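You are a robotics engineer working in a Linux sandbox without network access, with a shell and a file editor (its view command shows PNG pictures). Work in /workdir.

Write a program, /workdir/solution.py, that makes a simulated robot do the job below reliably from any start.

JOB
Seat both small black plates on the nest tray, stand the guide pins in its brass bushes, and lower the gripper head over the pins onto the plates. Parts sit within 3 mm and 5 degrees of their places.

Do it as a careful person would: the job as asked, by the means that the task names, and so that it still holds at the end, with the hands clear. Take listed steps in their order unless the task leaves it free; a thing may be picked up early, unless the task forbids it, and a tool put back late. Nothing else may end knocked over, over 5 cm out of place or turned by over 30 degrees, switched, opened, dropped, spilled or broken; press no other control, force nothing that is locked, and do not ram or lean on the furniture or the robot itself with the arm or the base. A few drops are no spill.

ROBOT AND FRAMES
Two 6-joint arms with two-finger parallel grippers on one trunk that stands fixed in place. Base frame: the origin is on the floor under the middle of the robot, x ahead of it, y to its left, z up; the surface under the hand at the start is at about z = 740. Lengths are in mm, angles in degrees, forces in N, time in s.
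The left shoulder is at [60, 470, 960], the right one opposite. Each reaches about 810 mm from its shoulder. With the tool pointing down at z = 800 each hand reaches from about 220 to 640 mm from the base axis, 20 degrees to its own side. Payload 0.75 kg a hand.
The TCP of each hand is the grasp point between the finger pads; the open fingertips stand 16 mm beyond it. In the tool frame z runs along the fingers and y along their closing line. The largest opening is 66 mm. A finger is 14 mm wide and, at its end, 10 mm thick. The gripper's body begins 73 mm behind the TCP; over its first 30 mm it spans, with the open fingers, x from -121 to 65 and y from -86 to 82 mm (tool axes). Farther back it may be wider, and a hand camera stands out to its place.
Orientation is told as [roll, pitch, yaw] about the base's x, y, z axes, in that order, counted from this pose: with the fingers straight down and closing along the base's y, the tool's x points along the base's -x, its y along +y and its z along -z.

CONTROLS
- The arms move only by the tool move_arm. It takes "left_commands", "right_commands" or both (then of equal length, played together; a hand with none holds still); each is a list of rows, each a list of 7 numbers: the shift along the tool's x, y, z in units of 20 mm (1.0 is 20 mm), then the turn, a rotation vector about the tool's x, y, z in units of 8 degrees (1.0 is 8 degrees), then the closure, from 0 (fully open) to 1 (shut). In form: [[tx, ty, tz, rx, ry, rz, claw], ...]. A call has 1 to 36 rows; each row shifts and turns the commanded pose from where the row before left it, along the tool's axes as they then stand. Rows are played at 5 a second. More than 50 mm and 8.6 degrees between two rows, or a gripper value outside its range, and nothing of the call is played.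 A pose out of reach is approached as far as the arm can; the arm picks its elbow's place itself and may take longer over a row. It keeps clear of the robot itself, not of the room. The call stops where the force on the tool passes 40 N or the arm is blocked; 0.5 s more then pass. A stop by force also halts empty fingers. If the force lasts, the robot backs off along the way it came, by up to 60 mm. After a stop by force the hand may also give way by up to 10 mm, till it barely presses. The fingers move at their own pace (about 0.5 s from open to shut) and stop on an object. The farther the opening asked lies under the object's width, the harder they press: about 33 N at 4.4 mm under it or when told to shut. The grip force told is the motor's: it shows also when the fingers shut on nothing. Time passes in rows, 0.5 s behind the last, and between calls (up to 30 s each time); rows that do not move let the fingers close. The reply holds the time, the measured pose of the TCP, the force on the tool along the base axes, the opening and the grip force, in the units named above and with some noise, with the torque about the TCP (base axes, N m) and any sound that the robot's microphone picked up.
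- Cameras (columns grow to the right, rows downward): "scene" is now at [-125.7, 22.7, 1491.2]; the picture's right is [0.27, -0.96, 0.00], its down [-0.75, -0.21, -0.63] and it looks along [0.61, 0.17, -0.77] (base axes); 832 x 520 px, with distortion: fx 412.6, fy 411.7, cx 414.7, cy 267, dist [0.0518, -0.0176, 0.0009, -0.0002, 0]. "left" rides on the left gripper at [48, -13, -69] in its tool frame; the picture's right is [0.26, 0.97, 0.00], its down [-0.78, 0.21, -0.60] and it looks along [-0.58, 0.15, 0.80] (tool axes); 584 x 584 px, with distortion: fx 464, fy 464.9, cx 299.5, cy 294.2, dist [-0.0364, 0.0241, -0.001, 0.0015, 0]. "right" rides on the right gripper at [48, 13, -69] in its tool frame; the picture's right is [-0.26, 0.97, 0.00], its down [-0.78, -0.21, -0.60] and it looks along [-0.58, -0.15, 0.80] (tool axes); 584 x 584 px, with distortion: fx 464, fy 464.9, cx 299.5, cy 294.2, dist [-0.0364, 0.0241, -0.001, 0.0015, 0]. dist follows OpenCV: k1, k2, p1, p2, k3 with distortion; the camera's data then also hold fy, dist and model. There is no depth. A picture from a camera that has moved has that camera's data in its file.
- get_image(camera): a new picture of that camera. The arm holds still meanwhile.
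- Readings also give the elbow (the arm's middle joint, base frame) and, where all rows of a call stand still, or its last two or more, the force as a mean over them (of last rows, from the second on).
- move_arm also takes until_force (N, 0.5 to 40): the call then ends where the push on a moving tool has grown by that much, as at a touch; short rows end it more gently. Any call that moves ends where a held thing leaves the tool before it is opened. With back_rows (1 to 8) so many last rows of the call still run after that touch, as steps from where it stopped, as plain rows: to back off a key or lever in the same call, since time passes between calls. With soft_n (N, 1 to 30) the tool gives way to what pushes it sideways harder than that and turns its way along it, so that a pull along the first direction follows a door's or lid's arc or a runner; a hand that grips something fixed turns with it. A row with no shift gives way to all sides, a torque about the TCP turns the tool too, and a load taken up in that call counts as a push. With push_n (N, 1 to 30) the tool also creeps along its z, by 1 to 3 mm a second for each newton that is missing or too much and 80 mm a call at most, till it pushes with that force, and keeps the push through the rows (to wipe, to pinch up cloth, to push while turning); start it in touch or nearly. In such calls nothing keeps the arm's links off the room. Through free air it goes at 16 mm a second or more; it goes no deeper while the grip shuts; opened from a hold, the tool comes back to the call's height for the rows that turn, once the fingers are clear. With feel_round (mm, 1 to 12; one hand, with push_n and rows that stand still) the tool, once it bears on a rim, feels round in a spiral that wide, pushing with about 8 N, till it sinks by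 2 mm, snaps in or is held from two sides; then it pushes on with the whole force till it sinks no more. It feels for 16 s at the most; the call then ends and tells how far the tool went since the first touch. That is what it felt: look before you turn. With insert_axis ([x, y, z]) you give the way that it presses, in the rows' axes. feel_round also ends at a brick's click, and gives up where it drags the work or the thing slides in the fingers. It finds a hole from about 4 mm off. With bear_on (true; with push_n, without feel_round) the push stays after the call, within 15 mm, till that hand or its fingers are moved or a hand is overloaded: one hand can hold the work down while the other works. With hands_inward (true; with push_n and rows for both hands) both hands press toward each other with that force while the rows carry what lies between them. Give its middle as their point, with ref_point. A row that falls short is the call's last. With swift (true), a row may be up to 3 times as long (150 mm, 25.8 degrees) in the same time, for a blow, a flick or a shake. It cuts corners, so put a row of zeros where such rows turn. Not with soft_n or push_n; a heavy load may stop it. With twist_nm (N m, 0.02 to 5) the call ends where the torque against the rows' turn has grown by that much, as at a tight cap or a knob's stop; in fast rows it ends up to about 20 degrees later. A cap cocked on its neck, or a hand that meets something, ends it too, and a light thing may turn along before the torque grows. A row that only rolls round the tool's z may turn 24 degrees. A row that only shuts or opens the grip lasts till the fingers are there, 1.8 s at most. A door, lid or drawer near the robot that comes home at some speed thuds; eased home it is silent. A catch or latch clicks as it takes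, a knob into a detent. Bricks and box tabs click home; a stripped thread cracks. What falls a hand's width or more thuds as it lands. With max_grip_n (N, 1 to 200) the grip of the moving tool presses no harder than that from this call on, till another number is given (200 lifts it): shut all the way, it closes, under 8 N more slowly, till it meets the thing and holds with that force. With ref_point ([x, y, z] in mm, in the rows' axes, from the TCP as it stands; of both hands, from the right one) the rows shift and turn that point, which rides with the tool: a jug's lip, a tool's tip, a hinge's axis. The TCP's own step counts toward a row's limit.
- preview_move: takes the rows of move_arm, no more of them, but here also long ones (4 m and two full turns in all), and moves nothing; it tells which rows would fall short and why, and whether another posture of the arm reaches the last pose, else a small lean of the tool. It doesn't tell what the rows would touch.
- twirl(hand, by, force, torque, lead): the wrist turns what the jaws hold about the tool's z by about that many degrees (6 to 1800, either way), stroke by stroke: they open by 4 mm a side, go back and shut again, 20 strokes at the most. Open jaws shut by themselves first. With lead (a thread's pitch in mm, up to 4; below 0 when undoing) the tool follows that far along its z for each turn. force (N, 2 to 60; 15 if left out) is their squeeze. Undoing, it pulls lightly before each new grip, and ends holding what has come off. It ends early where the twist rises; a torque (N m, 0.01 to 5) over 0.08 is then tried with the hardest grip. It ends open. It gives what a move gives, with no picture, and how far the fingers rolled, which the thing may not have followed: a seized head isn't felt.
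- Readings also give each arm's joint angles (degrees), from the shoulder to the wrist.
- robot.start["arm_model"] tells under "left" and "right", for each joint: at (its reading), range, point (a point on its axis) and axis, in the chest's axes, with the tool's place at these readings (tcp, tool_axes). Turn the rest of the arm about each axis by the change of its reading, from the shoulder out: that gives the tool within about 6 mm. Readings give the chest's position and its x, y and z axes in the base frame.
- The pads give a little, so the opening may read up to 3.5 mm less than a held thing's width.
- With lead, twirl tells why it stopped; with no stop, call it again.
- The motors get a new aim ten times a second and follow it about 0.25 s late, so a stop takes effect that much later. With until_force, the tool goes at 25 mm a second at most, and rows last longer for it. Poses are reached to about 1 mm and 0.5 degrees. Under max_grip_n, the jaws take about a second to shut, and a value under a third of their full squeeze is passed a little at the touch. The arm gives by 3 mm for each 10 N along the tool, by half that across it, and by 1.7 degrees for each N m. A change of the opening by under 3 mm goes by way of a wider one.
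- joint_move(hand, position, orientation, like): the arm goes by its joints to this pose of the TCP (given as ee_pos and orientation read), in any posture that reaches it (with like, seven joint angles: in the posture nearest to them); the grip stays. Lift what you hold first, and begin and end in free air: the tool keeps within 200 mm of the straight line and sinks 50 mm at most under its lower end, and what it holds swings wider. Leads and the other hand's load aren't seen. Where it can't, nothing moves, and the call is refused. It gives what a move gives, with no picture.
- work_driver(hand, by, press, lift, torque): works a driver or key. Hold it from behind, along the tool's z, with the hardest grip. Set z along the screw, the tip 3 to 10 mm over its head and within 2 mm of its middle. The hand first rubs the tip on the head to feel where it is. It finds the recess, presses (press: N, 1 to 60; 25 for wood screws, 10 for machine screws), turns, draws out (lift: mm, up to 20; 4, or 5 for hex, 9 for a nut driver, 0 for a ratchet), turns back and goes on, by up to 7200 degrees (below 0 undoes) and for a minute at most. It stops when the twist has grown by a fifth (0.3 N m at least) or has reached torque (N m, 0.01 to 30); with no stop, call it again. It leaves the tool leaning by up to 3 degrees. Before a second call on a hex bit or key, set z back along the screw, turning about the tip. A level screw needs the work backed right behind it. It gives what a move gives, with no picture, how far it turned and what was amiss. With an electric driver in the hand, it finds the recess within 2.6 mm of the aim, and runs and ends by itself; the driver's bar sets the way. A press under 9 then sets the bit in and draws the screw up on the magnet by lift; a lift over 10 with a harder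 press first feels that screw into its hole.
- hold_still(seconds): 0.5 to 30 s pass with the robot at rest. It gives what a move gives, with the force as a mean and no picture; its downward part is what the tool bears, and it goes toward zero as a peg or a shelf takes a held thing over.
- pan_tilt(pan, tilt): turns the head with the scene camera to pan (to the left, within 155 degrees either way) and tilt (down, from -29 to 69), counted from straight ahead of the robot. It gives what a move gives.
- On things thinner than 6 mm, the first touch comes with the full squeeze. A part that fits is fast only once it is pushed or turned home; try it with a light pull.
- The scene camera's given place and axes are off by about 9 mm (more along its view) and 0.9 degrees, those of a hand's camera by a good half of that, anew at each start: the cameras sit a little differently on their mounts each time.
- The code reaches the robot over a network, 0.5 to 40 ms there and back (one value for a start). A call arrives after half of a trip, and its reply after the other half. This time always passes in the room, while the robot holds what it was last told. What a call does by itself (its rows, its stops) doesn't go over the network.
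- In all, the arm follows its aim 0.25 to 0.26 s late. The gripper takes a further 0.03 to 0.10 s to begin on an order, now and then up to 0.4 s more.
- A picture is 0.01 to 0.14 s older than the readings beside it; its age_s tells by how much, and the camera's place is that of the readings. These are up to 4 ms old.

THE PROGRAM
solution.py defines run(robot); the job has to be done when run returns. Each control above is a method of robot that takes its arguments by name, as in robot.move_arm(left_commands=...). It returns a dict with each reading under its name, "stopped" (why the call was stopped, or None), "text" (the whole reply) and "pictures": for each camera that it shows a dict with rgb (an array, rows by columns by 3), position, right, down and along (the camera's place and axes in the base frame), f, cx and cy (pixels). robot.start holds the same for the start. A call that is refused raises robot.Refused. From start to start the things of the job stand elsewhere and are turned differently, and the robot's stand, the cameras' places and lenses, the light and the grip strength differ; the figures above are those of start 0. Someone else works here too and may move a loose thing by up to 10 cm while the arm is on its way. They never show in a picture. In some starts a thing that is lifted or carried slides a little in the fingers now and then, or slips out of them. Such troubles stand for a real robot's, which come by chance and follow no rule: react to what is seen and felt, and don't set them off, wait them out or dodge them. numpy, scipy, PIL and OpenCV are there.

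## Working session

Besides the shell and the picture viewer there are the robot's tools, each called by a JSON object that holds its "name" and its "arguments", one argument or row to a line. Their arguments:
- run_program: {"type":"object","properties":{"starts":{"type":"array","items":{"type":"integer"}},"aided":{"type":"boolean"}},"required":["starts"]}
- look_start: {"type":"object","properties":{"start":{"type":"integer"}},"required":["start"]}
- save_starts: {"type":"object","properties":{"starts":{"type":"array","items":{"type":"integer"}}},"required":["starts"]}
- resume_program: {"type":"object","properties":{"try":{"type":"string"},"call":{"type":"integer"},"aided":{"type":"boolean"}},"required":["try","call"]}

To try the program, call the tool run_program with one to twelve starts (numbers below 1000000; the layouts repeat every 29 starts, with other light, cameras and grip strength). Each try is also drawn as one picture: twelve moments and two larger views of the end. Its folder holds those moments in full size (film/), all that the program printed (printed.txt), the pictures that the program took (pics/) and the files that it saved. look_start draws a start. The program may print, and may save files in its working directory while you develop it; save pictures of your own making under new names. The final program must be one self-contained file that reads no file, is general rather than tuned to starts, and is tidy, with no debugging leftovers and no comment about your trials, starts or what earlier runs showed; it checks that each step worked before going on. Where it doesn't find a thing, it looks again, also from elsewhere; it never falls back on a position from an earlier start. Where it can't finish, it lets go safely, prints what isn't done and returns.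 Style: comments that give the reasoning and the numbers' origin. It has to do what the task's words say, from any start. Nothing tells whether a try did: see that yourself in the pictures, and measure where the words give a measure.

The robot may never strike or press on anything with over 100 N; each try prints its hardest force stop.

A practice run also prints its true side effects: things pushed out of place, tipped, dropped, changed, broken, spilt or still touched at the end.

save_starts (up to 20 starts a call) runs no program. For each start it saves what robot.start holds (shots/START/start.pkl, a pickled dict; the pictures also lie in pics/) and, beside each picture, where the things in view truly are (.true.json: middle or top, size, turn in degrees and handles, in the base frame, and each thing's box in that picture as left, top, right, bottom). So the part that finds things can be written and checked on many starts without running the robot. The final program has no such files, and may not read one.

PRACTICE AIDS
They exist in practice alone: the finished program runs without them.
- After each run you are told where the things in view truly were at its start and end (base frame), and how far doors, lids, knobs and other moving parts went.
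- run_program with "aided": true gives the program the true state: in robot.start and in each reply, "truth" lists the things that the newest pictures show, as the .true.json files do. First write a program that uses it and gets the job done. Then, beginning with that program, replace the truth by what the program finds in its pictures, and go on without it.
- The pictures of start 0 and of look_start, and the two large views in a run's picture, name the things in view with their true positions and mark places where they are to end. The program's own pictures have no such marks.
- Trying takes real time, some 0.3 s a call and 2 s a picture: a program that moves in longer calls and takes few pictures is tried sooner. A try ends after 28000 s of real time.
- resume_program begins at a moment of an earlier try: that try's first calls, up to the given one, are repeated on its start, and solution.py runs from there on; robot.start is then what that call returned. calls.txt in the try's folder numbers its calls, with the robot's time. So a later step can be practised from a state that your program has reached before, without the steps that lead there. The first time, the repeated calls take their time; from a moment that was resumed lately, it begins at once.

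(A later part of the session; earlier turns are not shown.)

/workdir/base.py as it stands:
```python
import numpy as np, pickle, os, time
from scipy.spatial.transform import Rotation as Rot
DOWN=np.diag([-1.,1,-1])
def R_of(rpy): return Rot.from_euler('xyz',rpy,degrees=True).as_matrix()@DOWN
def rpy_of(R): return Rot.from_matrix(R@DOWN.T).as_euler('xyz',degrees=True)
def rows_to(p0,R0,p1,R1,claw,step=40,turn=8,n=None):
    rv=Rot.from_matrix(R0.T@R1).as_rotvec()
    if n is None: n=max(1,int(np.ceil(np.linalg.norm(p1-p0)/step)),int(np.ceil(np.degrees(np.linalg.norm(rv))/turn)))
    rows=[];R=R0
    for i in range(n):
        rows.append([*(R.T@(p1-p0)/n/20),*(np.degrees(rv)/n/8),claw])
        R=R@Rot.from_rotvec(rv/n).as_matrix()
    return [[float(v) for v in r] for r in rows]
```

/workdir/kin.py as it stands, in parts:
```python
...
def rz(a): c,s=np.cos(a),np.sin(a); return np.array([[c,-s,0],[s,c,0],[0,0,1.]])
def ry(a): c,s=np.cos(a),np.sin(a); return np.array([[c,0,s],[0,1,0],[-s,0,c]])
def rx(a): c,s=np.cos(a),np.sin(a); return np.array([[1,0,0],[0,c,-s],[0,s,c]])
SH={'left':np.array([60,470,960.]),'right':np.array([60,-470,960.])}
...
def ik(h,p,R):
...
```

View /workdir/v/a.png

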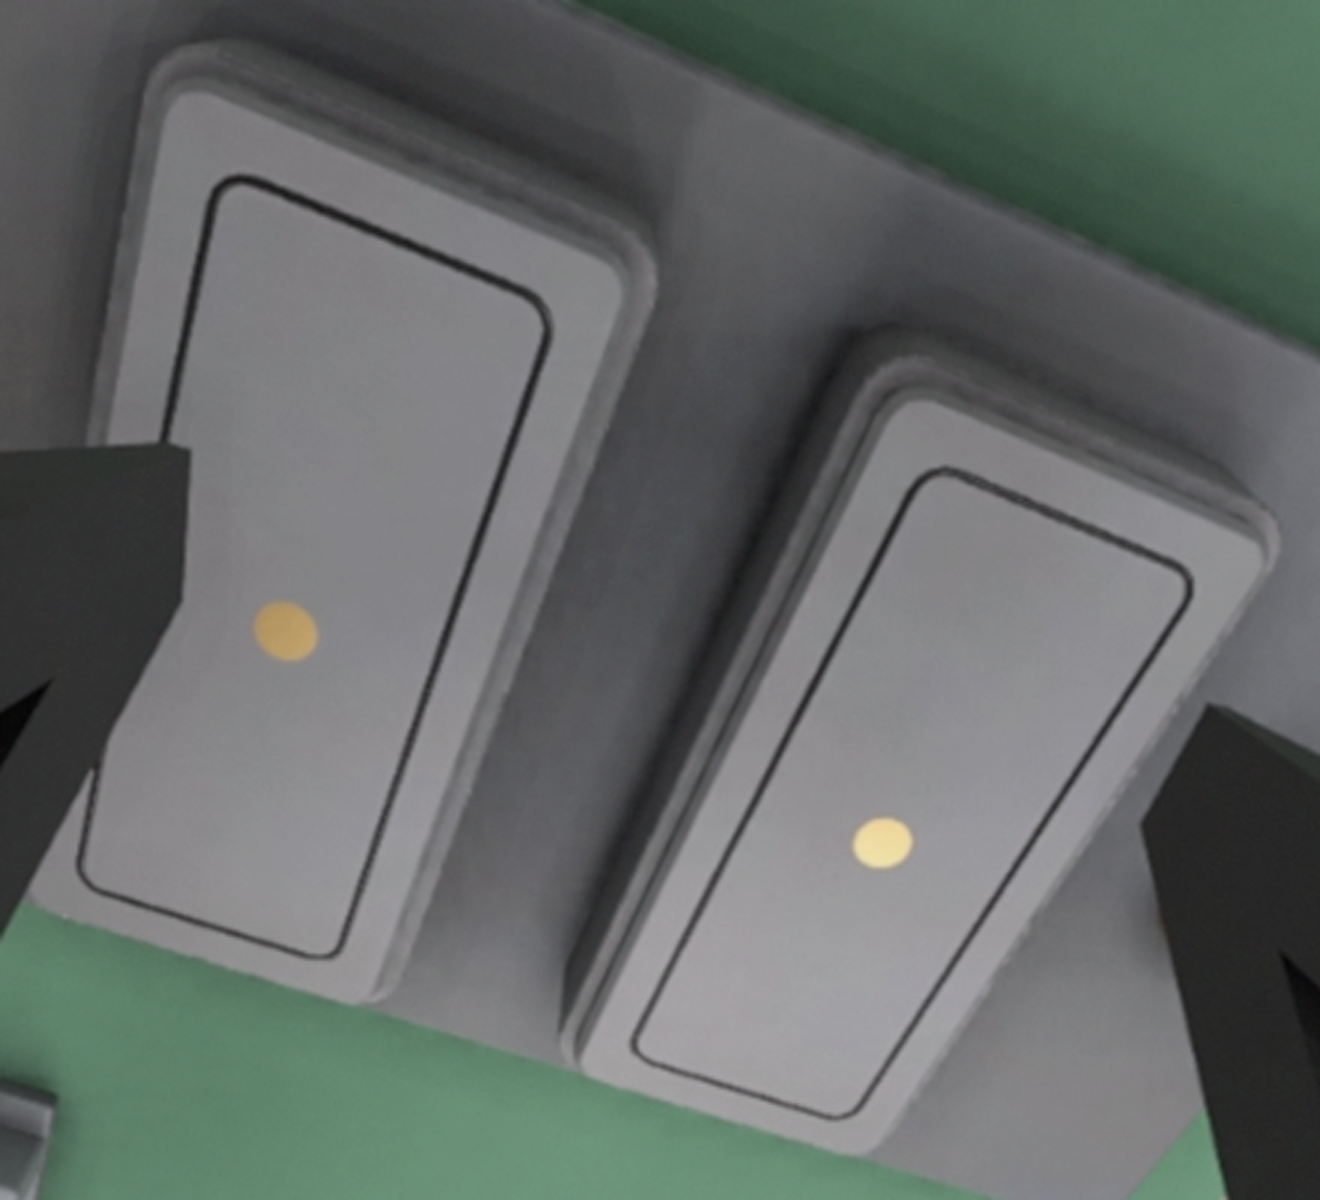

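```bash
cd /workdir; cat > dev.py <<'E'
import sys; sys.path.insert(0,'/workdir')
from kin import *
CAMP={'left':np.array([48,-13,-69.]),'right':np.array([48,13,-69.])}
CAMA={'left':np.array([-0.58,0.15,0.80]),'right':np.array([-0.58,-0.15,0.80])}
def toolR(az,tilt,roll=0):
    "camera side at azimuth az+180; tilt>0: fingers point toward az"
    return rz(np.radians(az))@ry(-np.radians(tilt))@rx(np.radians(roll))@DOWN
def okq(q):
    return q is not None and -100<q[1]<68 and 14<q[2]<170 and abs(q[3])<170 and 8<q[4]<122 and abs(q[5])<170
class Dev:
    def __init__(s,robot):
        s.r=robot; st=robot.start; s.log=[st]; s.last=st; s.pics=[]
        s.cmd={h:(np.array(st[h+'_ee_pos']),R_of(st[h+'_orientation'])) for h in SH}; s.claw={h:0 for h in SH}
    def go(s,h,p,R=None,claw=None,step=40,hold=1,n=None,**k):
        p=np.array(p,float); R=s.cmd[h][1] if R is None else R
        if claw is not None: s.claw[h]=claw
        rows=rows_to(*s.cmd[h],p,R,s.claw[h],step=step,n=n)+[[0]*6+[s.claw[h]]]*hold
        for i in range(0,len(rows),36):
            r=s.r.move_arm(**{h+'_commands':rows[i:i+36]},**k)
        s.cmd[h]=(p,R); s.last=r; s.log.append(dict(r,cmd=dict(s.cmd)))
        if r['stopped']: print('STOP',r['stopped'])
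        return r
    def pic(s,c):
        r=s.r.get_image(camera=c); d=dict(r['pictures'][c],cam=c,read=s.last,truth=r.get('truth'),cmd=dict(s.cmd),claw=dict(s.claw)); s.pics.append(d); return d
    def look(s,h,target,az,tilt,dist,roll=0,up=None):
        R=toolR(az,tilt,roll); a=CAMA[h]+np.array([0.12,0,0.1]); a/=np.linalg.norm(a)
        p=np.array(target)-R@(a*dist+CAMP[h])
        q=ik(h,p,R)
        if not okq(q): print('skip',h,az,tilt,dist,p,q); return
        if up is not None:
            s.go(h,[*s.cmd[h][0][:2],up],hold=0); s.go(h,[*p[:2],up],R,hold=0)
        s.go(h,p,R); print(len(s.pics),h,az,tilt,dist,np.round(p),np.round(q)); return s.pic(h)
    def save(s): pickle.dump((s.log,s.pics),open('log.pkl','wb'))
E
cat > solution.py <<'E'
import sys; sys.path.insert(0,'/workdir')
from dev import *
def run(robot):
    d=Dev(robot)
    T=[t for t in robot.start['truth'] if t['name']=='nest tray'][0]['centre']
    d.go('right',[280,-330,1050],toolR(0,0))
    d.go('left',[380,420,1050],toolR(0,0))
    d.pic('scene')
    for az,tilt,dist in [(0,-10,330),(0,-25,260),(-40,-25,260),(-40,0,330),(-80,0,330),(-80,-25,280),(-130,-10,300),(-170,-15,300),(-170,-30,400),(-100,-30,420),(-30,-30,420),(30,-15,300),(60,-15,300),(90,-20,300),(20,-10,260)]:
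        d.look('left',T,az,tilt,dist)
    d.look('left',T,0,45,150,up=920)
    d.look('left',[T[0],T[1]+80,T[2]+5],-10,45,130)
    d.look('left',[567,254,790],-31,40,190,up=950)
    d.look('left',[567,254,820],-31,-20,190,up=950)
    d.look('left',[567,254,800],-90,0,230)
    d.go('left',[380,420,1050],toolR(0,0))
    for az,tilt,dist in [(90,10,400),(60,10,400),(30,10,400),(120,10,400),(90,0,300),(70,20,300),(50,15,330)]:
        d.look('right',T,az,tilt,dist)
    d.look('right',[300,21,810],90,30,200,up=950)
    d.look('right',[300,21,830],70,-10,170)
    d.look('right',[345,-114,752],20,40,140,up=950)
    d.save()
E
```

```text
(no output)
```

{"name": "run_program", "arguments": {
  "starts": [0],
  "aided": true
}}

```text
start 0: the program ran to its end; ended at 61 s after 56 calls; force stops 0; side effects: none; picture: runs/005_start0/film.png
truly, at the start (base frame, mm): small black plate middle [563.0, 62.0, 744.0], turned -99.0 degrees; guide pin middle [277.0, 21.0, 792.0], turned -91.0 degrees; small black plate middle [345.0, -114.0, 752.0], turned -159.0 degrees; guide pin middle [327.0, 20.0, 792.0], turned -91.0 degrees; gripper head middle [567.0, 254.0, 793.0], turned 59.0 degrees; red plug middle [392.0, 401.0, 746.0], turned -90.0 degrees; nest tray middle [315.0, 190.0, 757.0], turned -90.0 degrees; blue plug middle [324.0, 401.0, 746.0], turned -90.0 degrees; parking stand middle [556.0, 193.0, 761.0], turned -90.0 degrees; pin block middle [302.0, 21.0, 752.0], turned -91.0 degrees; case middle [301.0, -176.0, 748.0], turned -106.0 degrees; yellow plug middle [256.0, 401.0, 746.0], turned -90.0 degrees; red plug middle [426.0, 491.0, 746.0], turned -90.0 degrees; blue plug middle [358.0, 491.0, 746.0], turned -90.0 degrees; yellow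 plug middle [290.0, 491.0, 746.0], turned -90.0 degrees; ribbed rest middle [455.0, 65.0, 748.0], turned -90.0 degrees
truly, at the end (base frame, mm): small black plate middle [563.0, 62.0, 744.0], turned -99.0 degrees; guide pin middle [277.0, 21.0, 792.0], turned -91.0 degrees; small black plate middle [345.0, -114.0, 752.0], turned -159.0 degrees; guide pin middle [327.0, 20.0, 792.0], turned -91.0 degrees; gripper head middle [567.0, 254.0, 793.0], turned 59.0 degrees; case middle [301.0, -176.0, 748.0], turned -106.0 degrees; pin block middle [302.0, 21.0, 752.0], turned -91.0 degrees; case middle [440.0, -155.0, 748.0], turned -92.0 degrees; brown mailer left inner wall middle [353.0, -289.0, 741.0], turned to -0.0 degrees (shut 90.0, open 0.0); brown mailer left wall top middle [353.0, -320.0, 741.0], turned to -0.0 degrees (shut 90.0, open 0.0); brown mailer left outer wall middle [353.0, -352.0, 741.0], turned to -0.0 degrees (shut 90.0, open 0.0); ribbed rest middle [455.0, 65.0, 748.0], turned -90.0 degrees; brown mailer left front ear middle [280.0, -365.0, 741.0], turned to -0.0 degrees (shut 90.0, open 0.0); brown mailer left back ear middle [426.0, -365.0, 741.0], turned to 0.0 degrees (shut 90.0, open 0.0); nest tray middle [315.0, 190.0, 757.0], turned -90.0 degrees; brown mailer left lid wing middle [500.0, -372.0, 741.0], turned to 0.0 degrees (shut 90.0, open 0.0)
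truly, parts that move: brown mailer left front ear turns from 90 (shut) to 0 (open) degrees: -0 at the start, -0 to -0 on the way, -0 at the end; brown mailer left wall top turns from 90 (shut) to 0 (open) degrees: -0 at the start, -0 to -0 on the way, -0 at the end; brown mailer left outer wall turns from 90 (shut) to 0 (open) degrees: -0 at the start, -0 to -0 on the way, -0 at the end; brown mailer left inner wall turns from 90 (shut) to 0 (open) degrees: -0 at the start, -0 to -0 on the way, -0 at the end; brown mailer front wall turns from 90 (shut) to 0 (open) degrees: 0 at the start, 0 to 0 on the way, 0 at the end; brown mailer left back ear turns from 90 (shut) to 0 (open) degrees: 0 at the start, 0 to 0 on the way, 0 at the end; brown mailer back wall turns from 90 (shut) to 0 (open) degrees: -0 at the start, -0 to -0 on the way, -0 at the end; brown mailer left lid wing turns from 90 (shut) to 0 (open) degrees: 0 at the start, 0 to 0 on the way, 0 at the end
1 left 0 -10 330 [254. 155. 993.] [54.  7. 95.  8. 84. 53.]
2 left 0 -25 260 [320. 165. 931.] [42. 24. 85. 16. 90. 39.]
3 left -40 -25 260 [303. 167. 931.] [49. 26. 82.  4. 97.  9.]
4 left -40 0 330 [215. 227. 979.] [ 57. -11. 118.  -0.  73.  17.]
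5 left -80 0 330 [263. 283. 979.] [ 43. -13. 120.  -0.  73. -37.]
6 left -80 -25 280 [288. 181. 951.] [ 57.  20.  88. -10.  96. -22.]
7 left -130 -10 300 [325. 250. 964.] [ 46.   0. 109. -10.  72. -81.]
8 left -170 -15 300 [343. 226. 968.] [  47.   -0.  109.  -14.   63. -117.]
9 left -170 -30 400 [ 280.  230. 1068.] [  65.  -14.  109.  -29.   78. -101.]
10 left -100 -30 420 [ 262.  171. 1088.] [ 65.  16.  69. -19. 119. -41.]
skip left -30 -30 420 [ 315.172478    133.71826846 1088.15183736] [ 48.50347354  38.70853964  30.90248948  13.78883587 138.25901396
  26.54006355]
11 left 30 -15 300 [301. 146. 968.] [46. 13. 93. 15. 79. 73.]
12 left 60 -15 300 [325. 145. 968.] [44. 11. 95. 15. 71. 99.]
13 left 90 -20 300 [346. 175. 970.] [ 38.   4. 105.  18.  60. 121.]
14 left 20 -10 260 [286. 153. 927.] [ 50.  13. 100.  10.  71.  66.]
15 left 0 45 150 [257. 181. 788.] [ 79.  25. 133. -78.  45. 148.]
skip left -10 45 130 [274.92910919 270.88798446 786.73387396] [  66.51360324   18.48980295  154.17189371 -116.70139231   41.31020788
  170.71348978]
skip left -31 40 190 [480.49575255 288.60392901 841.21368487] [  20.37116819   16.97536221  124.65868543   99.51340874    6.90438778
 -107.76242909]
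skip left -31 -20 190 [557.93038537 242.0765076  925.25602438] None
16 left -90 0 230 [546. 310. 934.] [ 18.  33.  65.  -0.  82. -72.]
17 right 90 10 400 [ 269.   11. 1013.] [ 65.  28.  60.   4.  83. -25.]
18 right 60 10 400 [ 186.   58. 1013.] [78. 32. 53. -3. 86. 18.]
skip right 30 10 400 [ 136.8941285   139.96252331 1013.07695901] None
skip right 120 10 400 [ 365.03747669   11.8941285  1013.07695901] None
skip right 90 0 300 [283.96059265 102.94581747 952.23644408] None
19 right 70 20 300 [235.  61. 911.] [72. 31. 77. -1. 53.  2.]
20 right 50 15 330 [189.  94. 945.] [80. 39. 55. -8. 73. 31.]
21 right 90 30 200 [284. -69. 882.] [ 53.  15. 112.  33.  33. -62.]
22 right 70 -10 170 [284.  12. 914.] [ 65.  49.  41.  -1. 100.  -5.]
23 right 20 40 140 [ 299. -123.  784.] [ 69.  26. 126. -92.  29. 134.]
```

```bash
cd /workdir; cat > pv.py <<'E'
import sys,cv2,numpy as np,pickle
# pv.py run cols scale idx...   (idx may be i:x0:y0:x1:y1)
log,pics=pickle.load(open(f'runs/{sys.argv[1]}/log.pkl','rb'))[:2]
cols,s=int(sys.argv[2]),float(sys.argv[3]);T=[]
for a in sys.argv[4:]:
    a=list(map(int,a.split(':'))); im=pics[a[0]]['rgb'][...,::-1]
    if len(a)>1: im=im[a[2]:a[4],a[1]:a[3]]
    im=cv2.resize(im,None,fx=s,fy=s,interpolation=cv2.INTER_AREA if s<1 else cv2.INTER_CUBIC)
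    cv2.putText(im,str(a[0]),(3,14),0,0.5,(0,255,255),1); T.append(im)
H=max(t.shape[0] for t in T);W=max(t.shape[1] for t in T)
T=[np.pad(t,((0,H-t.shape[0]),(0,W-t.shape[1]),(0,0))) for t in T]
while len(T)%cols: T.append(T[0]*0)
cv2.imwrite('v/a.png',np.vstack([np.hstack(T[i:i+cols]) for i in range(0,len(T),cols)]))
E
python3 pv.py 005_start0 3 0.9 15 16 21 22 23 8
```

```text
(no output)
```

View /workdir/v/a.png

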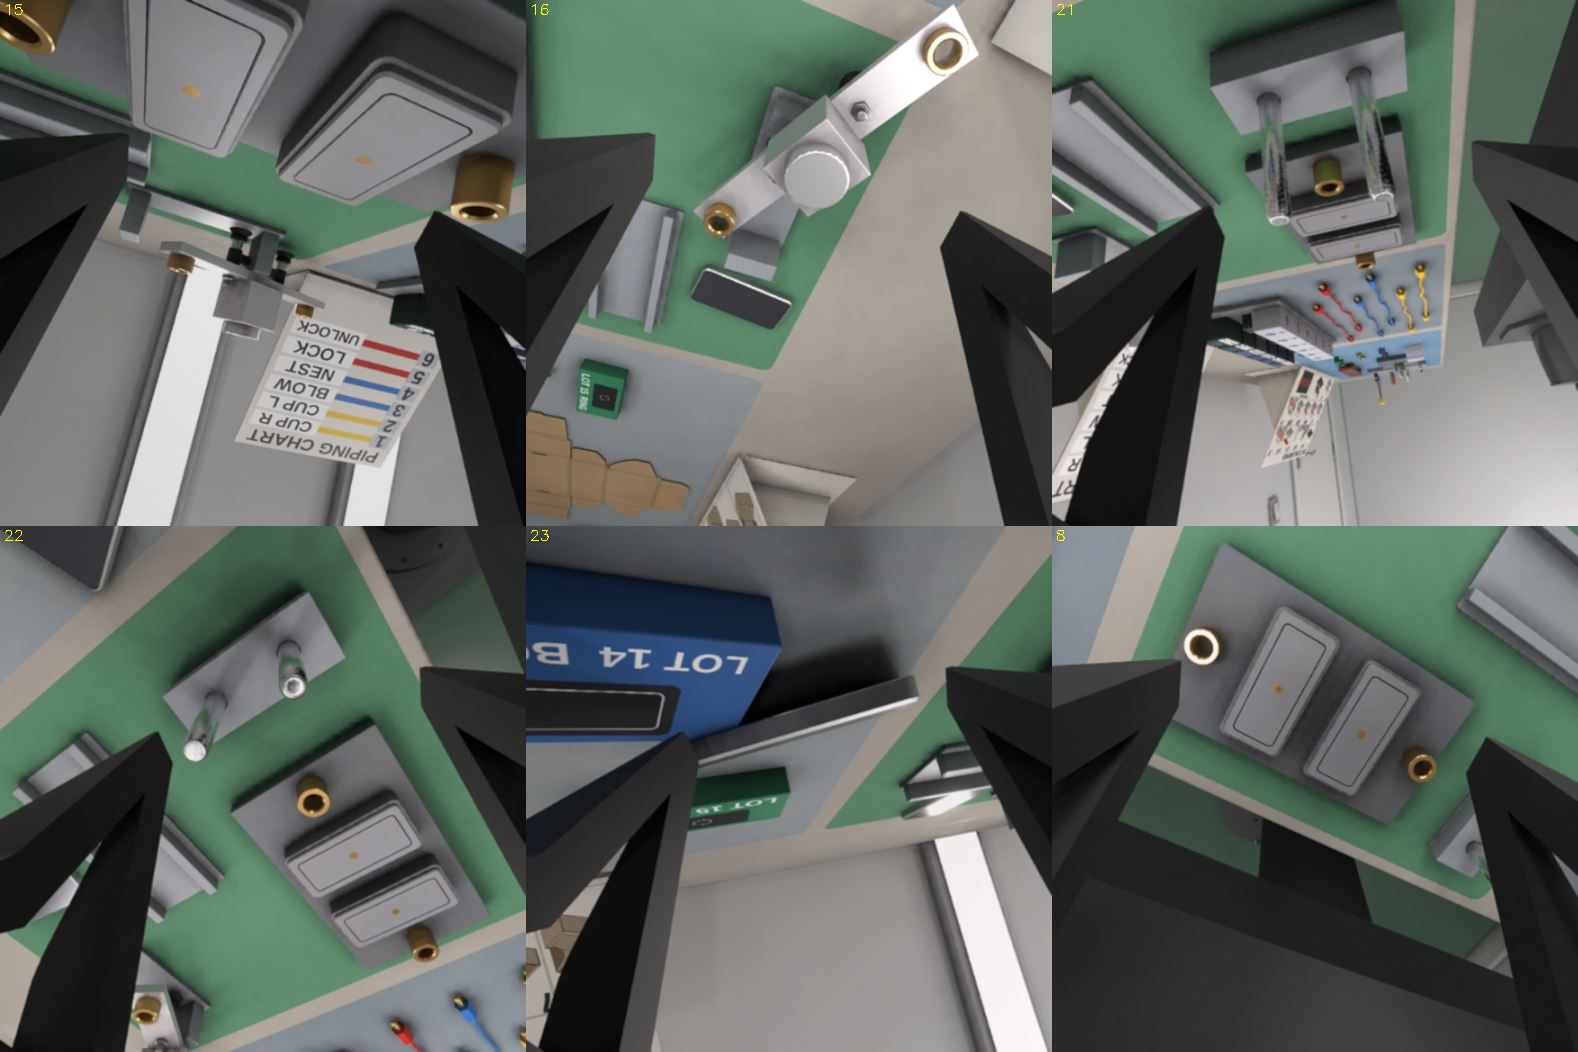

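```bash
cd /workdir; cat > vis0.py <<'E'
import numpy as np, cv2, pickle
from kin import *
def T_of(R,p): T=np.eye(4); T[:3,:3]=R; T[:3,3]=p; return T
def expT(x): return T_of(cv2.Rodrigues(np.radians(np.asarray(x[3:6],float)))[0],x[:3])
def logT(T): return np.r_[T[:3,3],np.degrees(Rot.from_matrix(T[:3,:3]).as_rotvec())]
def inv(T): return T_of(T[:3,:3].T,-T[:3,:3].T@T[:3,3])
def ap(T,P): return np.asarray(P,float)@T[:3,:3].T+T[:3,3]
class Pic:
    def __init__(s,d):
        s.d=d; s.K=np.array([[d['f'],0,d['cx']],[0,d['fy'],d['cy']],[0,0,1]])
        h,w=d['rgb'].shape[:2]
        m=cv2.initUndistortRectifyMap(s.K,np.array(d['dist'],float),None,s.K,(w,h),cv2.CV_32FC1)
        s.rgb=cv2.remap(d['rgb'],*m,cv2.INTER_CUBIC,borderMode=cv2.BORDER_REPLICATE)
        s.f=cv2.GaussianBlur(s.rgb.astype('f4'),(0,0),0.7)
        R=np.array([d['right'],d['down'],d['along']]).T; u,_,v=np.linalg.svd(R)
        s.T0=T_of(u@v,d['position']); s.T=s.T0.copy(); s.h,s.w=h,w
        g=cv2.GaussianBlur(s.rgb,(0,0),1.5).max(2)
        s.ok=np.ones((h,w),bool); s.ok[:4]=s.ok[-4:]=False; s.ok[:,:4]=s.ok[:,-4:]=False
        if d.get('cam','scene')!='scene':
            m=cv2.morphologyEx((g<62).astype('u1'),cv2.MORPH_OPEN,np.ones((7,7),'u1')); n,lab=cv2.connectedComponents(m)
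            ids=set(lab[-1])|set(lab[250:,0])|set(lab[250:,-1]); ids.discard(0)
            s.ok&=cv2.dilate(np.isin(lab,list(ids)).astype('u1'),np.ones((9,9),'u1'))==0
    def proj(s,P,T=None):
        C=ap(inv(s.T if T is None else T),P); return C[...,:2]/np.maximum(C[...,2:],1)*[s.K[0,0],s.K[1,1]]+s.K[:2,2]
    def ray(s,uv): uv=np.asarray(uv,float); return np.concatenate([(uv-s.K[:2,2])/[s.K[0,0],s.K[1,1]],np.ones(uv.shape[:-1]+(1,))],-1)@s.T[:3,:3].T
    def at_z(s,uv,z): r=s.ray(uv); return s.T[:3,3]+r*((z-s.T[2,3])/r[...,2:])
def rrect(cx,cy,z,a,b,r,n=(20,8,3)):
    P=[];D=[]
    for sx in(1,-1):
        t=np.linspace(-1,1,n[0]+2)[1:-1]*(a-r); P+=[[x,sx*b] for x in t]; D+=[[-sx,0]]*n[0]
        t=np.linspace(-1,1,n[1]+2)[1:-1]*(b-r); P+=[[sx*a,y] for y in t]; D+=[[0,sx]]*n[1]
        for sy in(1,-1):
            for w in (np.arange(n[2])+.5)/max(n[2],1)*np.pi/2:
                c,s=sx*np.cos(w),sy*np.sin(w); P.append([sx*(a-r)+r*c,sy*(b-r)+r*s]); D.append([-s,c])
    P=np.array(P)+[cx,cy]; return np.c_[P,np.full(len(P),z)],np.c_[D,np.zeros(len(P))]
def circ(cx,cy,z,r,n=24):
    w=np.arange(n)*2*np.pi/n; return np.c_[cx+r*np.cos(w),cy+r*np.sin(w),np.full(n,z)],np.c_[-np.sin(w),np.cos(w),np.zeros(n)]
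def seek(pic,uv,n,kind,rng):
    t=np.arange(-rng-2,rng+2.01,0.5); S=(uv[:,None]+n[:,None]*t[:,None]).astype('f4')
    tn=np.c_[-n[:,1],n[:,0]].astype('f4')[:,None]
    pr=sum(cv2.remap(pic.f,S+k*tn,None,cv2.INTER_LINEAR) for k in(-1,0,1))/3
    g=np.linalg.norm(pr[:,5:-3]-pr[:,3:-5],axis=2); l=pr.mean(2); rid=np.minimum(l[:,8:],l[:,:-8])*.5+.25*(l[:,8:]+l[:,:-8])-l[:,4:-4]
    e=np.where(kind[:,None]==1,rid,g); t=t[4:-4]
    pk=(e[:,1:-1]>=e[:,:-2])&(e[:,1:-1]>e[:,2:])&(e[:,1:-1]>4)
    sc=np.where(pk,np.sqrt(np.abs(e[:,1:-1]))*np.exp(-0.5*(t[1:-1]/rng*1.3)**2),0); j=sc.argmax(1)+1; i=np.arange(len(j))
    a,b,c=e[i,j-1],e[i,j],e[i,j+1]; off=t[j]+0.25*(a-c)/np.minimum(a-2*b+c,-1e-6)
    q=np.round(uv).astype(int); ins=(q>=0).all(1)&(q[:,0]<pic.w)&(q[:,1]<pic.h); ins[ins]&=pic.ok[q[ins,1],q[ins,0]]
    return off,(sc.max(1)>0)&ins,ins
def fit(views,x,sig,rngs,it=2):
    "views(x)->list of (pic,Tcam,P,D,kind)"
    x0=np.array(x,float); x=x0.copy(); sig=np.array(sig,float)
    for rng in rngs:
        obs=[]
        for pic,T,P,D,kind in views(x):
            uv=pic.proj(P,T); d=pic.proj(P+0.1*D,T)-uv; d/=np.linalg.norm(d,axis=1)[:,None]+1e-9; n=np.c_[d[:,1],-d[:,0]]
            off,ok,ins=seek(pic,uv,n,np.abs(kind),rng); ok&=kind>=0; obs.append((uv+n*off[:,None],n,ok))
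        res=lambda x:np.concatenate([((pic.proj(P,T)-o[0])*o[1]).sum(1)[o[2]] for (pic,T,P,D,k),o in zip(views(x),obs)])
        r=res(x); J=np.array([(res(x+1e-3*e)-r)/1e-3 for e in np.eye(len(x))]).T; dx=0*x
        for k in range(6):
            w=1/(1+((r+J@dx)/(rng*(0.6 if k<2 else 0.2)))**2)**2
            dx=np.linalg.solve(J.T@(J*w[:,None])+np.diag(1/sig**2),-J.T@(w*r)-(x-x0)/sig**2)
        x+=dx
    return x,res(x),obs
def draw(pic,uv,ok=None,s=1.5):
    im=cv2.resize(pic.rgb[...,::-1],None,fx=s,fy=s,interpolation=cv2.INTER_CUBIC)
    for i,p in enumerate(uv):
        if np.abs(p).max()<5000: cv2.circle(im,tuple(np.round(((p+.5)*s-.5)*16).astype(int)),14,(0,0,255) if ok is None or ok[i] else (255,255,0),-1,cv2.LINE_AA,4)
    return im
def grid(T,cols,out='v/a.png'):
    H=max(t.shape[0] for t in T);W=max(t.shape[1] for t in T)
    T=[np.pad(t,((0,H-t.shape[0]),(0,W-t.shape[1]),(0,0))) for t in T]
    while len(T)%cols: T.append(T[0]*0)
    cv2.imwrite(out,np.vstack([np.hstack(T[i:i+cols]) for i in range(0,len(T),cols)]))
E
cat > t1.py <<'E'
from vis0 import *
log,pics=pickle.load(open('runs/005_start0/log.pkl','rb'))
names='ny nz la lb lr dr by bz bo bi ta tb tz'.split()
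g0=np.array([30,31,37,15,3,2.5,80,34,11,7,42,20.5,10.])
def tray(g):
    ny,nz,la,lb,lr,dr,by,bz,bo,bi,ta,tb,tz=g
    L=[(rrect(0,s*ny,nz,la,lb,lr),1) for s in(1,-1)]+[(circ(0,s*ny,nz,dr,10),0) for s in(1,-1)]+[(circ(0,s*by,bz,r),0) for s in(1,-1) for r in(bo,bi)]+[(rrect(0,0,tz,57.5,100,0,(20,30,0)),0)]+[(rrect(0,s*ny,nz,ta,tb,6),0) for s in(1,-1)]
    return np.vstack([l[0][0] for l in L]),np.vstack([l[0][1] for l in L]),np.concatenate([np.full(len(l[0][0]),l[1]) for l in L])
C=np.array([315,190,740.])
if __name__=='__main__':
    ims=[]
    P,D,k=tray(g0)
    for i in [1,3,6,8,11,14]:
        p=Pic(pics[i]); ims.append(draw(p,p.proj(P+C),s=.9))
    grid(ims,3)
E
python3 t1.py
```

```text
(no output)
```

View /workdir/v/a.png

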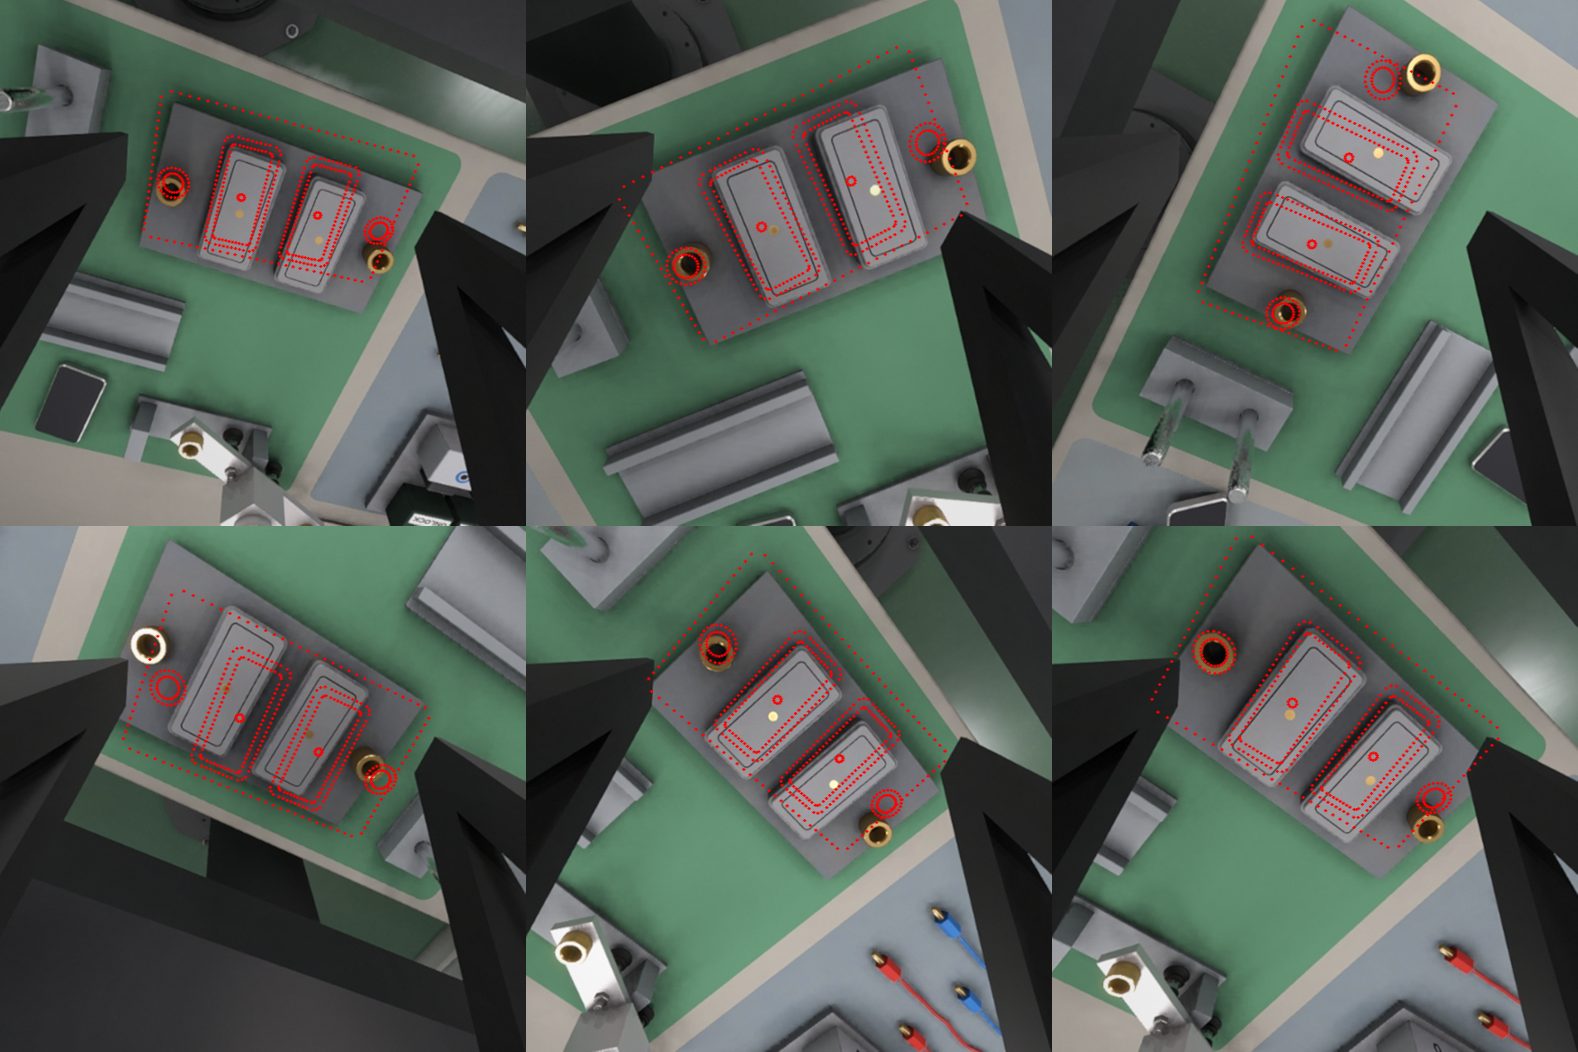

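```bash
cd /workdir; cat >> vis0.py <<'E'
def maps(pic,kind):
    key='m%d'%kind
    if not hasattr(pic,key):
        M=[]
        if kind==0:
            gx,gy=cv2.Sobel(pic.f,-1,1,0)/8,cv2.Sobel(pic.f,-1,0,1)/8
            a,b,c=(gx*gx).sum(2),(gx*gy).sum(2),(gy*gy).sum(2)
        else:
            l=cv2.GaussianBlur(pic.f.mean(2),(0,0),0.7); a,b,c=cv2.Sobel(l,-1,2,0)/4,cv2.Sobel(l,-1,1,1)/4,cv2.Sobel(l,-1,0,2)/4
        for w in np.arange(12)*np.pi/12:
            C,S=np.cos(w),np.sin(w); al=a*C*C+2*b*C*S+c*S*S; ac=a*S*S-2*b*C*S+c*C*C
            e=np.sqrt(np.maximum(al,0))-2*np.sqrt(np.maximum(ac,0)) if kind==0 else al-2*np.abs(ac)
            e=np.clip(e/(6 if kind==0 else 4),0,1).astype('f4')*pic.ok
            M.append(cv2.GaussianBlur(cv2.dilate(e,np.ones((3,3))),(0,0),1.2)[::2,::2])
        setattr(pic,key,np.pad(np.array(M),((0,0),(150,150),(150,150))))
    return getattr(pic,key)
def slide(pic,T,P,D,kind,rad):
    uv=pic.proj(P,T); d=pic.proj(P+0.1*D,T)-uv; o=np.round(np.arctan2(-d[:,0],d[:,1])/np.pi*12).astype(int)%12
    q=np.round(uv/2).astype(int)+150; r=rad//2; S=np.zeros((2*r+1,2*r+1),'f4'); M=[maps(pic,0),maps(pic,1)]
    for (u,v),oo,k in zip(q,o,kind):
        if k>=0 and r<=u<M[0].shape[2]-r and r<=v<M[0].shape[1]-r: S+=M[k][oo,v-r:v+r+1,u-r:u+r+1]
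    j,i=np.unravel_index(S.argmax(),S.shape); return S.max()/len(P),2*np.array([i-r,j-r])
def search_cam(pic,P,D,kind,rad=70):
    T=pic.T; c=P.mean(0); cc=ap(inv(T),c); u=cc/np.linalg.norm(cc)
    for rr,rolls,zs in((rad,(-6,-3,0,3,6),(-.05,0,.05)),(16,(-2,-1,0,1,2),(-.025,0,.025)),(6,(-1,0,1),(-.012,0,.012))):
        best=None
        for a in rolls:
            for z in zs:
                T1=T@expT(np.r_[z*cc,a*u]); s,sh=slide(pic,T1,P,D,kind,rr)
                if best is None or s>best[0]: best=(s,T1,sh)
        s,T1,sh=best; cc=ap(inv(T1),c); u=cc/np.linalg.norm(cc); v=cc/cc[2]+np.r_[sh/pic.K[0,0],0]; v/=np.linalg.norm(v)
        T=T1@expT(np.r_[0,0,0,np.degrees(np.cross(v,u))]); cc=ap(inv(T),c); u=cc/np.linalg.norm(cc)
    return s,T
E
cat > t2.py <<'E'
from t1 import *
import time
ids=[1,2,3,4,5,6,7,8,9,10,11,12,13,14,17,18,19,20,22]
ps=[Pic(pics[i]) for i in ids]
P,D,k=tray(g0); P=P+C
for i,p in zip(ids,ps):
    t=time.time();s,p.T=search_cam(p,P,D,k)
    x,r,o=fit(lambda x:[(p,p.T@expT(x),P,D,k)],np.zeros(6),[10]*3+[3]*3,[6,5,4,3])
    p.T=p.T@expT(x); print(i,round(s,2),np.median(abs(r)).round(2),len(r),round(time.time()-t,2),end='; ')
g=g0.copy(); n=len(g)
def V(x):
    P,D,k=tray(x[:n]); return [(p,p.T@expT(x[n+6*i:n+6*i+6]),P+C,D,k) for i,p in enumerate(ps)]
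sg=np.r_[np.full(n,5.),([10]*3+[3]*3)*len(ps)]; sg[7]=1e-3
x,r,o=fit(V,np.r_[g,np.zeros(6*len(ps))],sg,[6,5,4,3,2,2])
print(dict(zip(names,x[:n].round(2).tolist())),np.median(abs(r)))
for i,p in enumerate(ps): p.T=p.T@expT(x[n+6*i:n+6*i+6])
pickle.dump({i:p.T for i,p in zip(ids,ps)},open('T5.pkl','wb'))
P,D,k=tray(x[:n])
grid([draw(ps[i],ps[i].proj(P+C),o[i][2],s=1.3) for i in(2,18)],2)
for i,p in zip(ids,ps): print(i,(p.T[:3,3]-p.T0[:3,3]).round(1),logT(p.T@inv(p.T0))[3:].round(2))
E
python3 t2.py
```

```text
1 0.83 0.54 428 0.84; 2 0.72 0.47 355 0.83; 3 0.78 0.57 397 0.98; 4 0.82 0.5 426 0.94; 5 0.77 0.54 425 0.84; 6 0.81 0.56 416 0.87; 7 0.8 0.8 418 0.92; 8 0.8 0.68 415 0.79; 9 0.86 0.57 452 0.79; 10 0.85 0.56 453 0.94; 11 0.82 0.72 423 0.93; 12 0.79 0.64 437 0.94; 13 0.8 0.44 401 1.15; 14 0.76 0.66 394 1.0; 17 0.85 0.51 463 0.9; 18 0.87 0.73 468 0.85; 19 0.82 0.68 430 1.04; 20 0.83 0.73 426 0.89; 22 0.78 0.68 439 1.03; {'ny': 32.14, 'nz': 31.32, 'la': 37.67, 'lb': 14.56, 'lr': 3.54, 'dr': 2.88, 'by': 84.35, 'bz': 34.0, 'bo': 10.17, 'bi': 6.84, 'ta': 42.84, 'tb': 19.53, 'tz': 13.5} 0.12805922745241832
1 [ 7.3 -2.1  1.5] [-1.99  3.2   5.19]
2 [ 7.4 -3.4  0.6] [-1.41  2.61  5.14]
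3 [ 4.  -4.  -2.1] [-1.58  2.07  5.31]
4 [ 1.1 -7.1 -0.4] [-2.45  3.05  5.5 ]
5 [-5.1 -5.6 -4.5] [-2.85  2.37  5.51]
6 [-3.  -2.8 -5.3] [-1.95  1.79  5.37]
7 [-7.7  1.  -7.3] [-3.    2.14  5.62]
8 [-5.3  6.9 -8.7] [-3.39  2.4   5.65]
9 [-3.   6.4 -9.2] [-3.61  3.03  4.65]
10 [-0.3  2.9 -4.8] [-2.26  1.85  3.97]
11 [9.9 0.5 1.6] [-2.17  3.24  5.25]
12 [10.3  4.4  1. ] [-2.4   3.48  5.32]
13 [ 9.6  7.2 -1.2] [-3.12  3.57  5.29]
14 [10.  -1.1  0.7] [-2.15  3.    5.81]
17 [-0.  -3.7 12.4] [ 2.3   0.68 -0.73]
18 [-5.5 -4.2 11.8] [ 2.32  1.46 -0.5 ]
19 [-4.9 -4.5 12.1] [ 2.43  1.04 -1.04]
20 [-6.6 -3.3 13.5] [ 2.39  1.55 -0.51]
22 [-1.7 -0.4 11.6] [ 2.32  0.73 -0.59]
```

View /workdir/v/a.png

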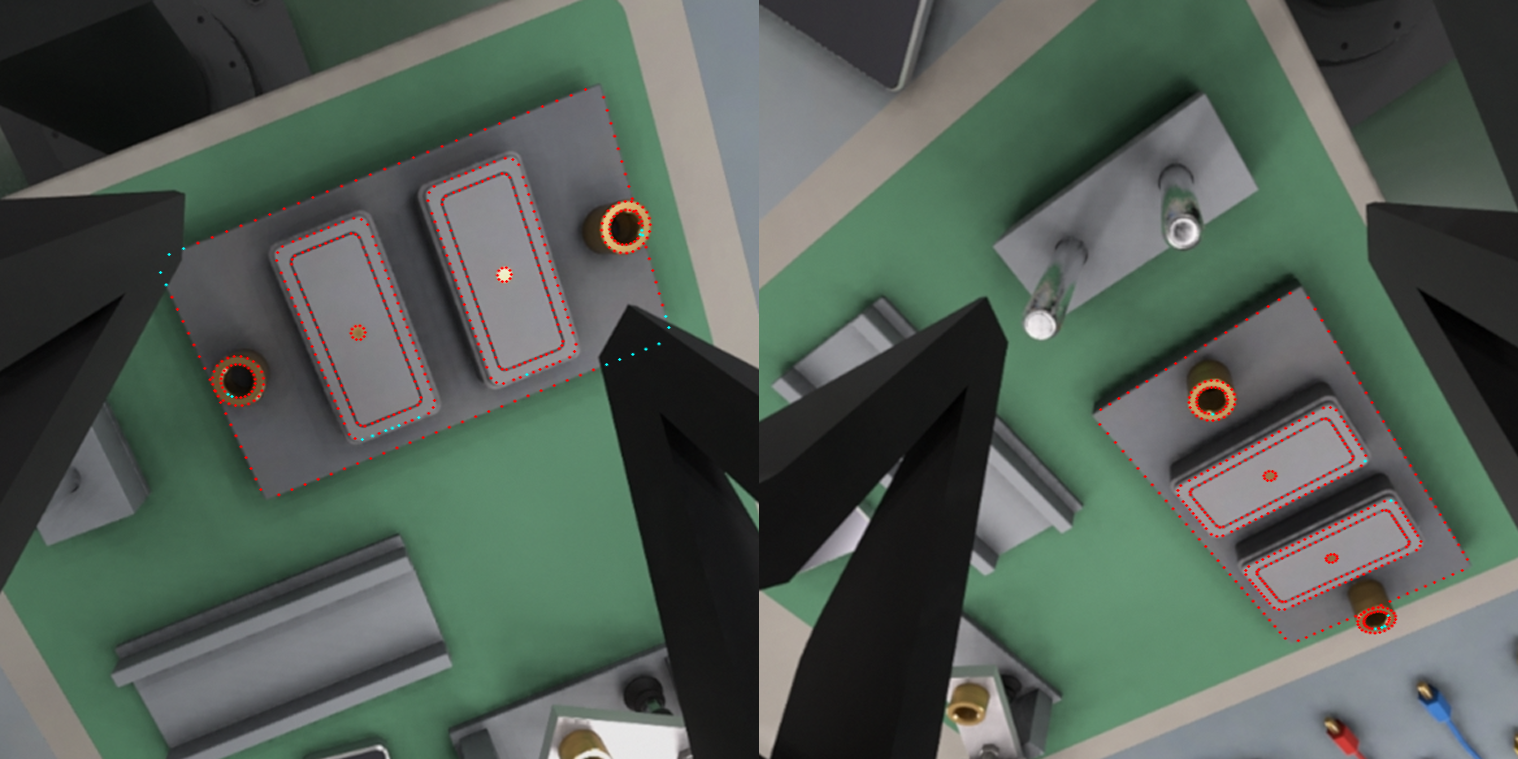

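```bash
cd /workdir; cat > t3.py <<'E'
from vis0 import *
log,pics=pickle.load(open('runs/005_start0/log.pkl','rb'))
Ts=pickle.load(open('T5.pkl','rb')); C=np.array([315,190,740.])
names='ny nz la lb lr dr by bz bo bi ta tb tz tr px py ea eb ez'.split()
g0=np.array([32,31.3,37.5,14.5,3.5,2.9,84,34,10,6.8,42.7,19.5,13,5,57.5,100,45,22,27])
def tray(g,cam):
    ny,nz,la,lb,lr,dr,by,bz,bo,bi,ta,tb,tz,tr,px,py,ea,eb,ez=g
    L=[(rrect(0,s*ny,nz,la,lb,lr),1) for s in(1,-1)]+[(circ(0,s*ny,nz,dr,10),0) for s in(1,-1)]+[(circ(0,s*by,bz,r),0) for s in(1,-1) for r in(bo,bi)]+[(rrect(0,0,tz,px,py,0,(20,30,0)),0)]+[(rrect(0,s*ny,nz,ta,tb,tr),0) for s in(1,-1)]
    L=[(l[0],np.full(len(l[0][0]),l[1])) for l in L]
    for P,D in [rrect(0,s*ny,ez,ea,eb,tr+2) for s in(1,-1)]:
        N=np.c_[D[:,1],-D[:,0],0*D[:,0]]; L.append(((P,D),np.where(((cam-P)*N).sum(1)>0,0,-1)))
    P,D=rrect(0,0,0,px,py,0,(20,30,0));N=np.c_[D[:,1],-D[:,0],0*D[:,0]]; L.append(((P,D),np.where(((cam-P)*N).sum(1)>60,0,-1)))
    return np.vstack([l[0][0] for l in L]),np.vstack([l[0][1] for l in L]),np.concatenate([l[1] for l in L])
ps=[]
for i,T in Ts.items(): p=Pic(pics[i]); p.T=T; ps.append(p)
n=len(g0)
def V(x):
    o=[]
    for i,p in enumerate(ps):
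        P,D,k=tray(x[:n],p.T[:3,3]-C); o.append((p,p.T@expT(x[n+6*i:n+6*i+6]),P+C,D,k))
    return o
sg=np.r_[np.full(n,5.),([10]*3+[3]*3)*len(ps)]; sg[7]=sg[6]=1e-3
x,r,o=fit(V,np.r_[g0,np.zeros(6*len(ps))],sg,[4,3,2,2])
print(dict(zip(names,x[:n].round(2).tolist())),np.median(abs(r)))
for i,p in enumerate(ps): p.T=p.T@expT(x[n+6*i:n+6*i+6])
pickle.dump({i:p.T for i,p in zip(Ts,ps)},open('T5b.pkl','wb'))
p=Pic(pics[15]); P,D,k=tray(x[:n],p.T[:3,3]-C); P+=C
p.T=T_of(np.eye(3),p.T[:3,3]+[7,0,0])@expT([0,0,0,-2,3,5])@T_of(p.T[:3,:3],[0,0,0])
s,p.T=search_cam(p,P,D,k,100);y,r,o=fit(lambda x:[(p,p.T@expT(x),P,D,k)],np.zeros(6),[10]*3+[3]*3,[12,10,8,6,5,4,3,2]); p.T=p.T@expT(y)
cv2.imwrite('v/a.png',draw(p,p.proj(P),o[0][2],s=2.5)[:700])
E
python3 t3.py
```

```text
{'ny': 32.01, 'nz': 31.31, 'la': 37.51, 'lb': 14.51, 'lr': 3.52, 'dr': 2.87, 'by': 84.0, 'bz': 34.0, 'bo': 10.13, 'bi': 6.81, 'ta': 42.54, 'tb': 19.42, 'tz': 13.54, 'tr': 3.95, 'px': 57.24, 'py': 99.61, 'ea': 45.04, 'eb': 22.17, 'ez': 27.51} 0.12695169857058886
```

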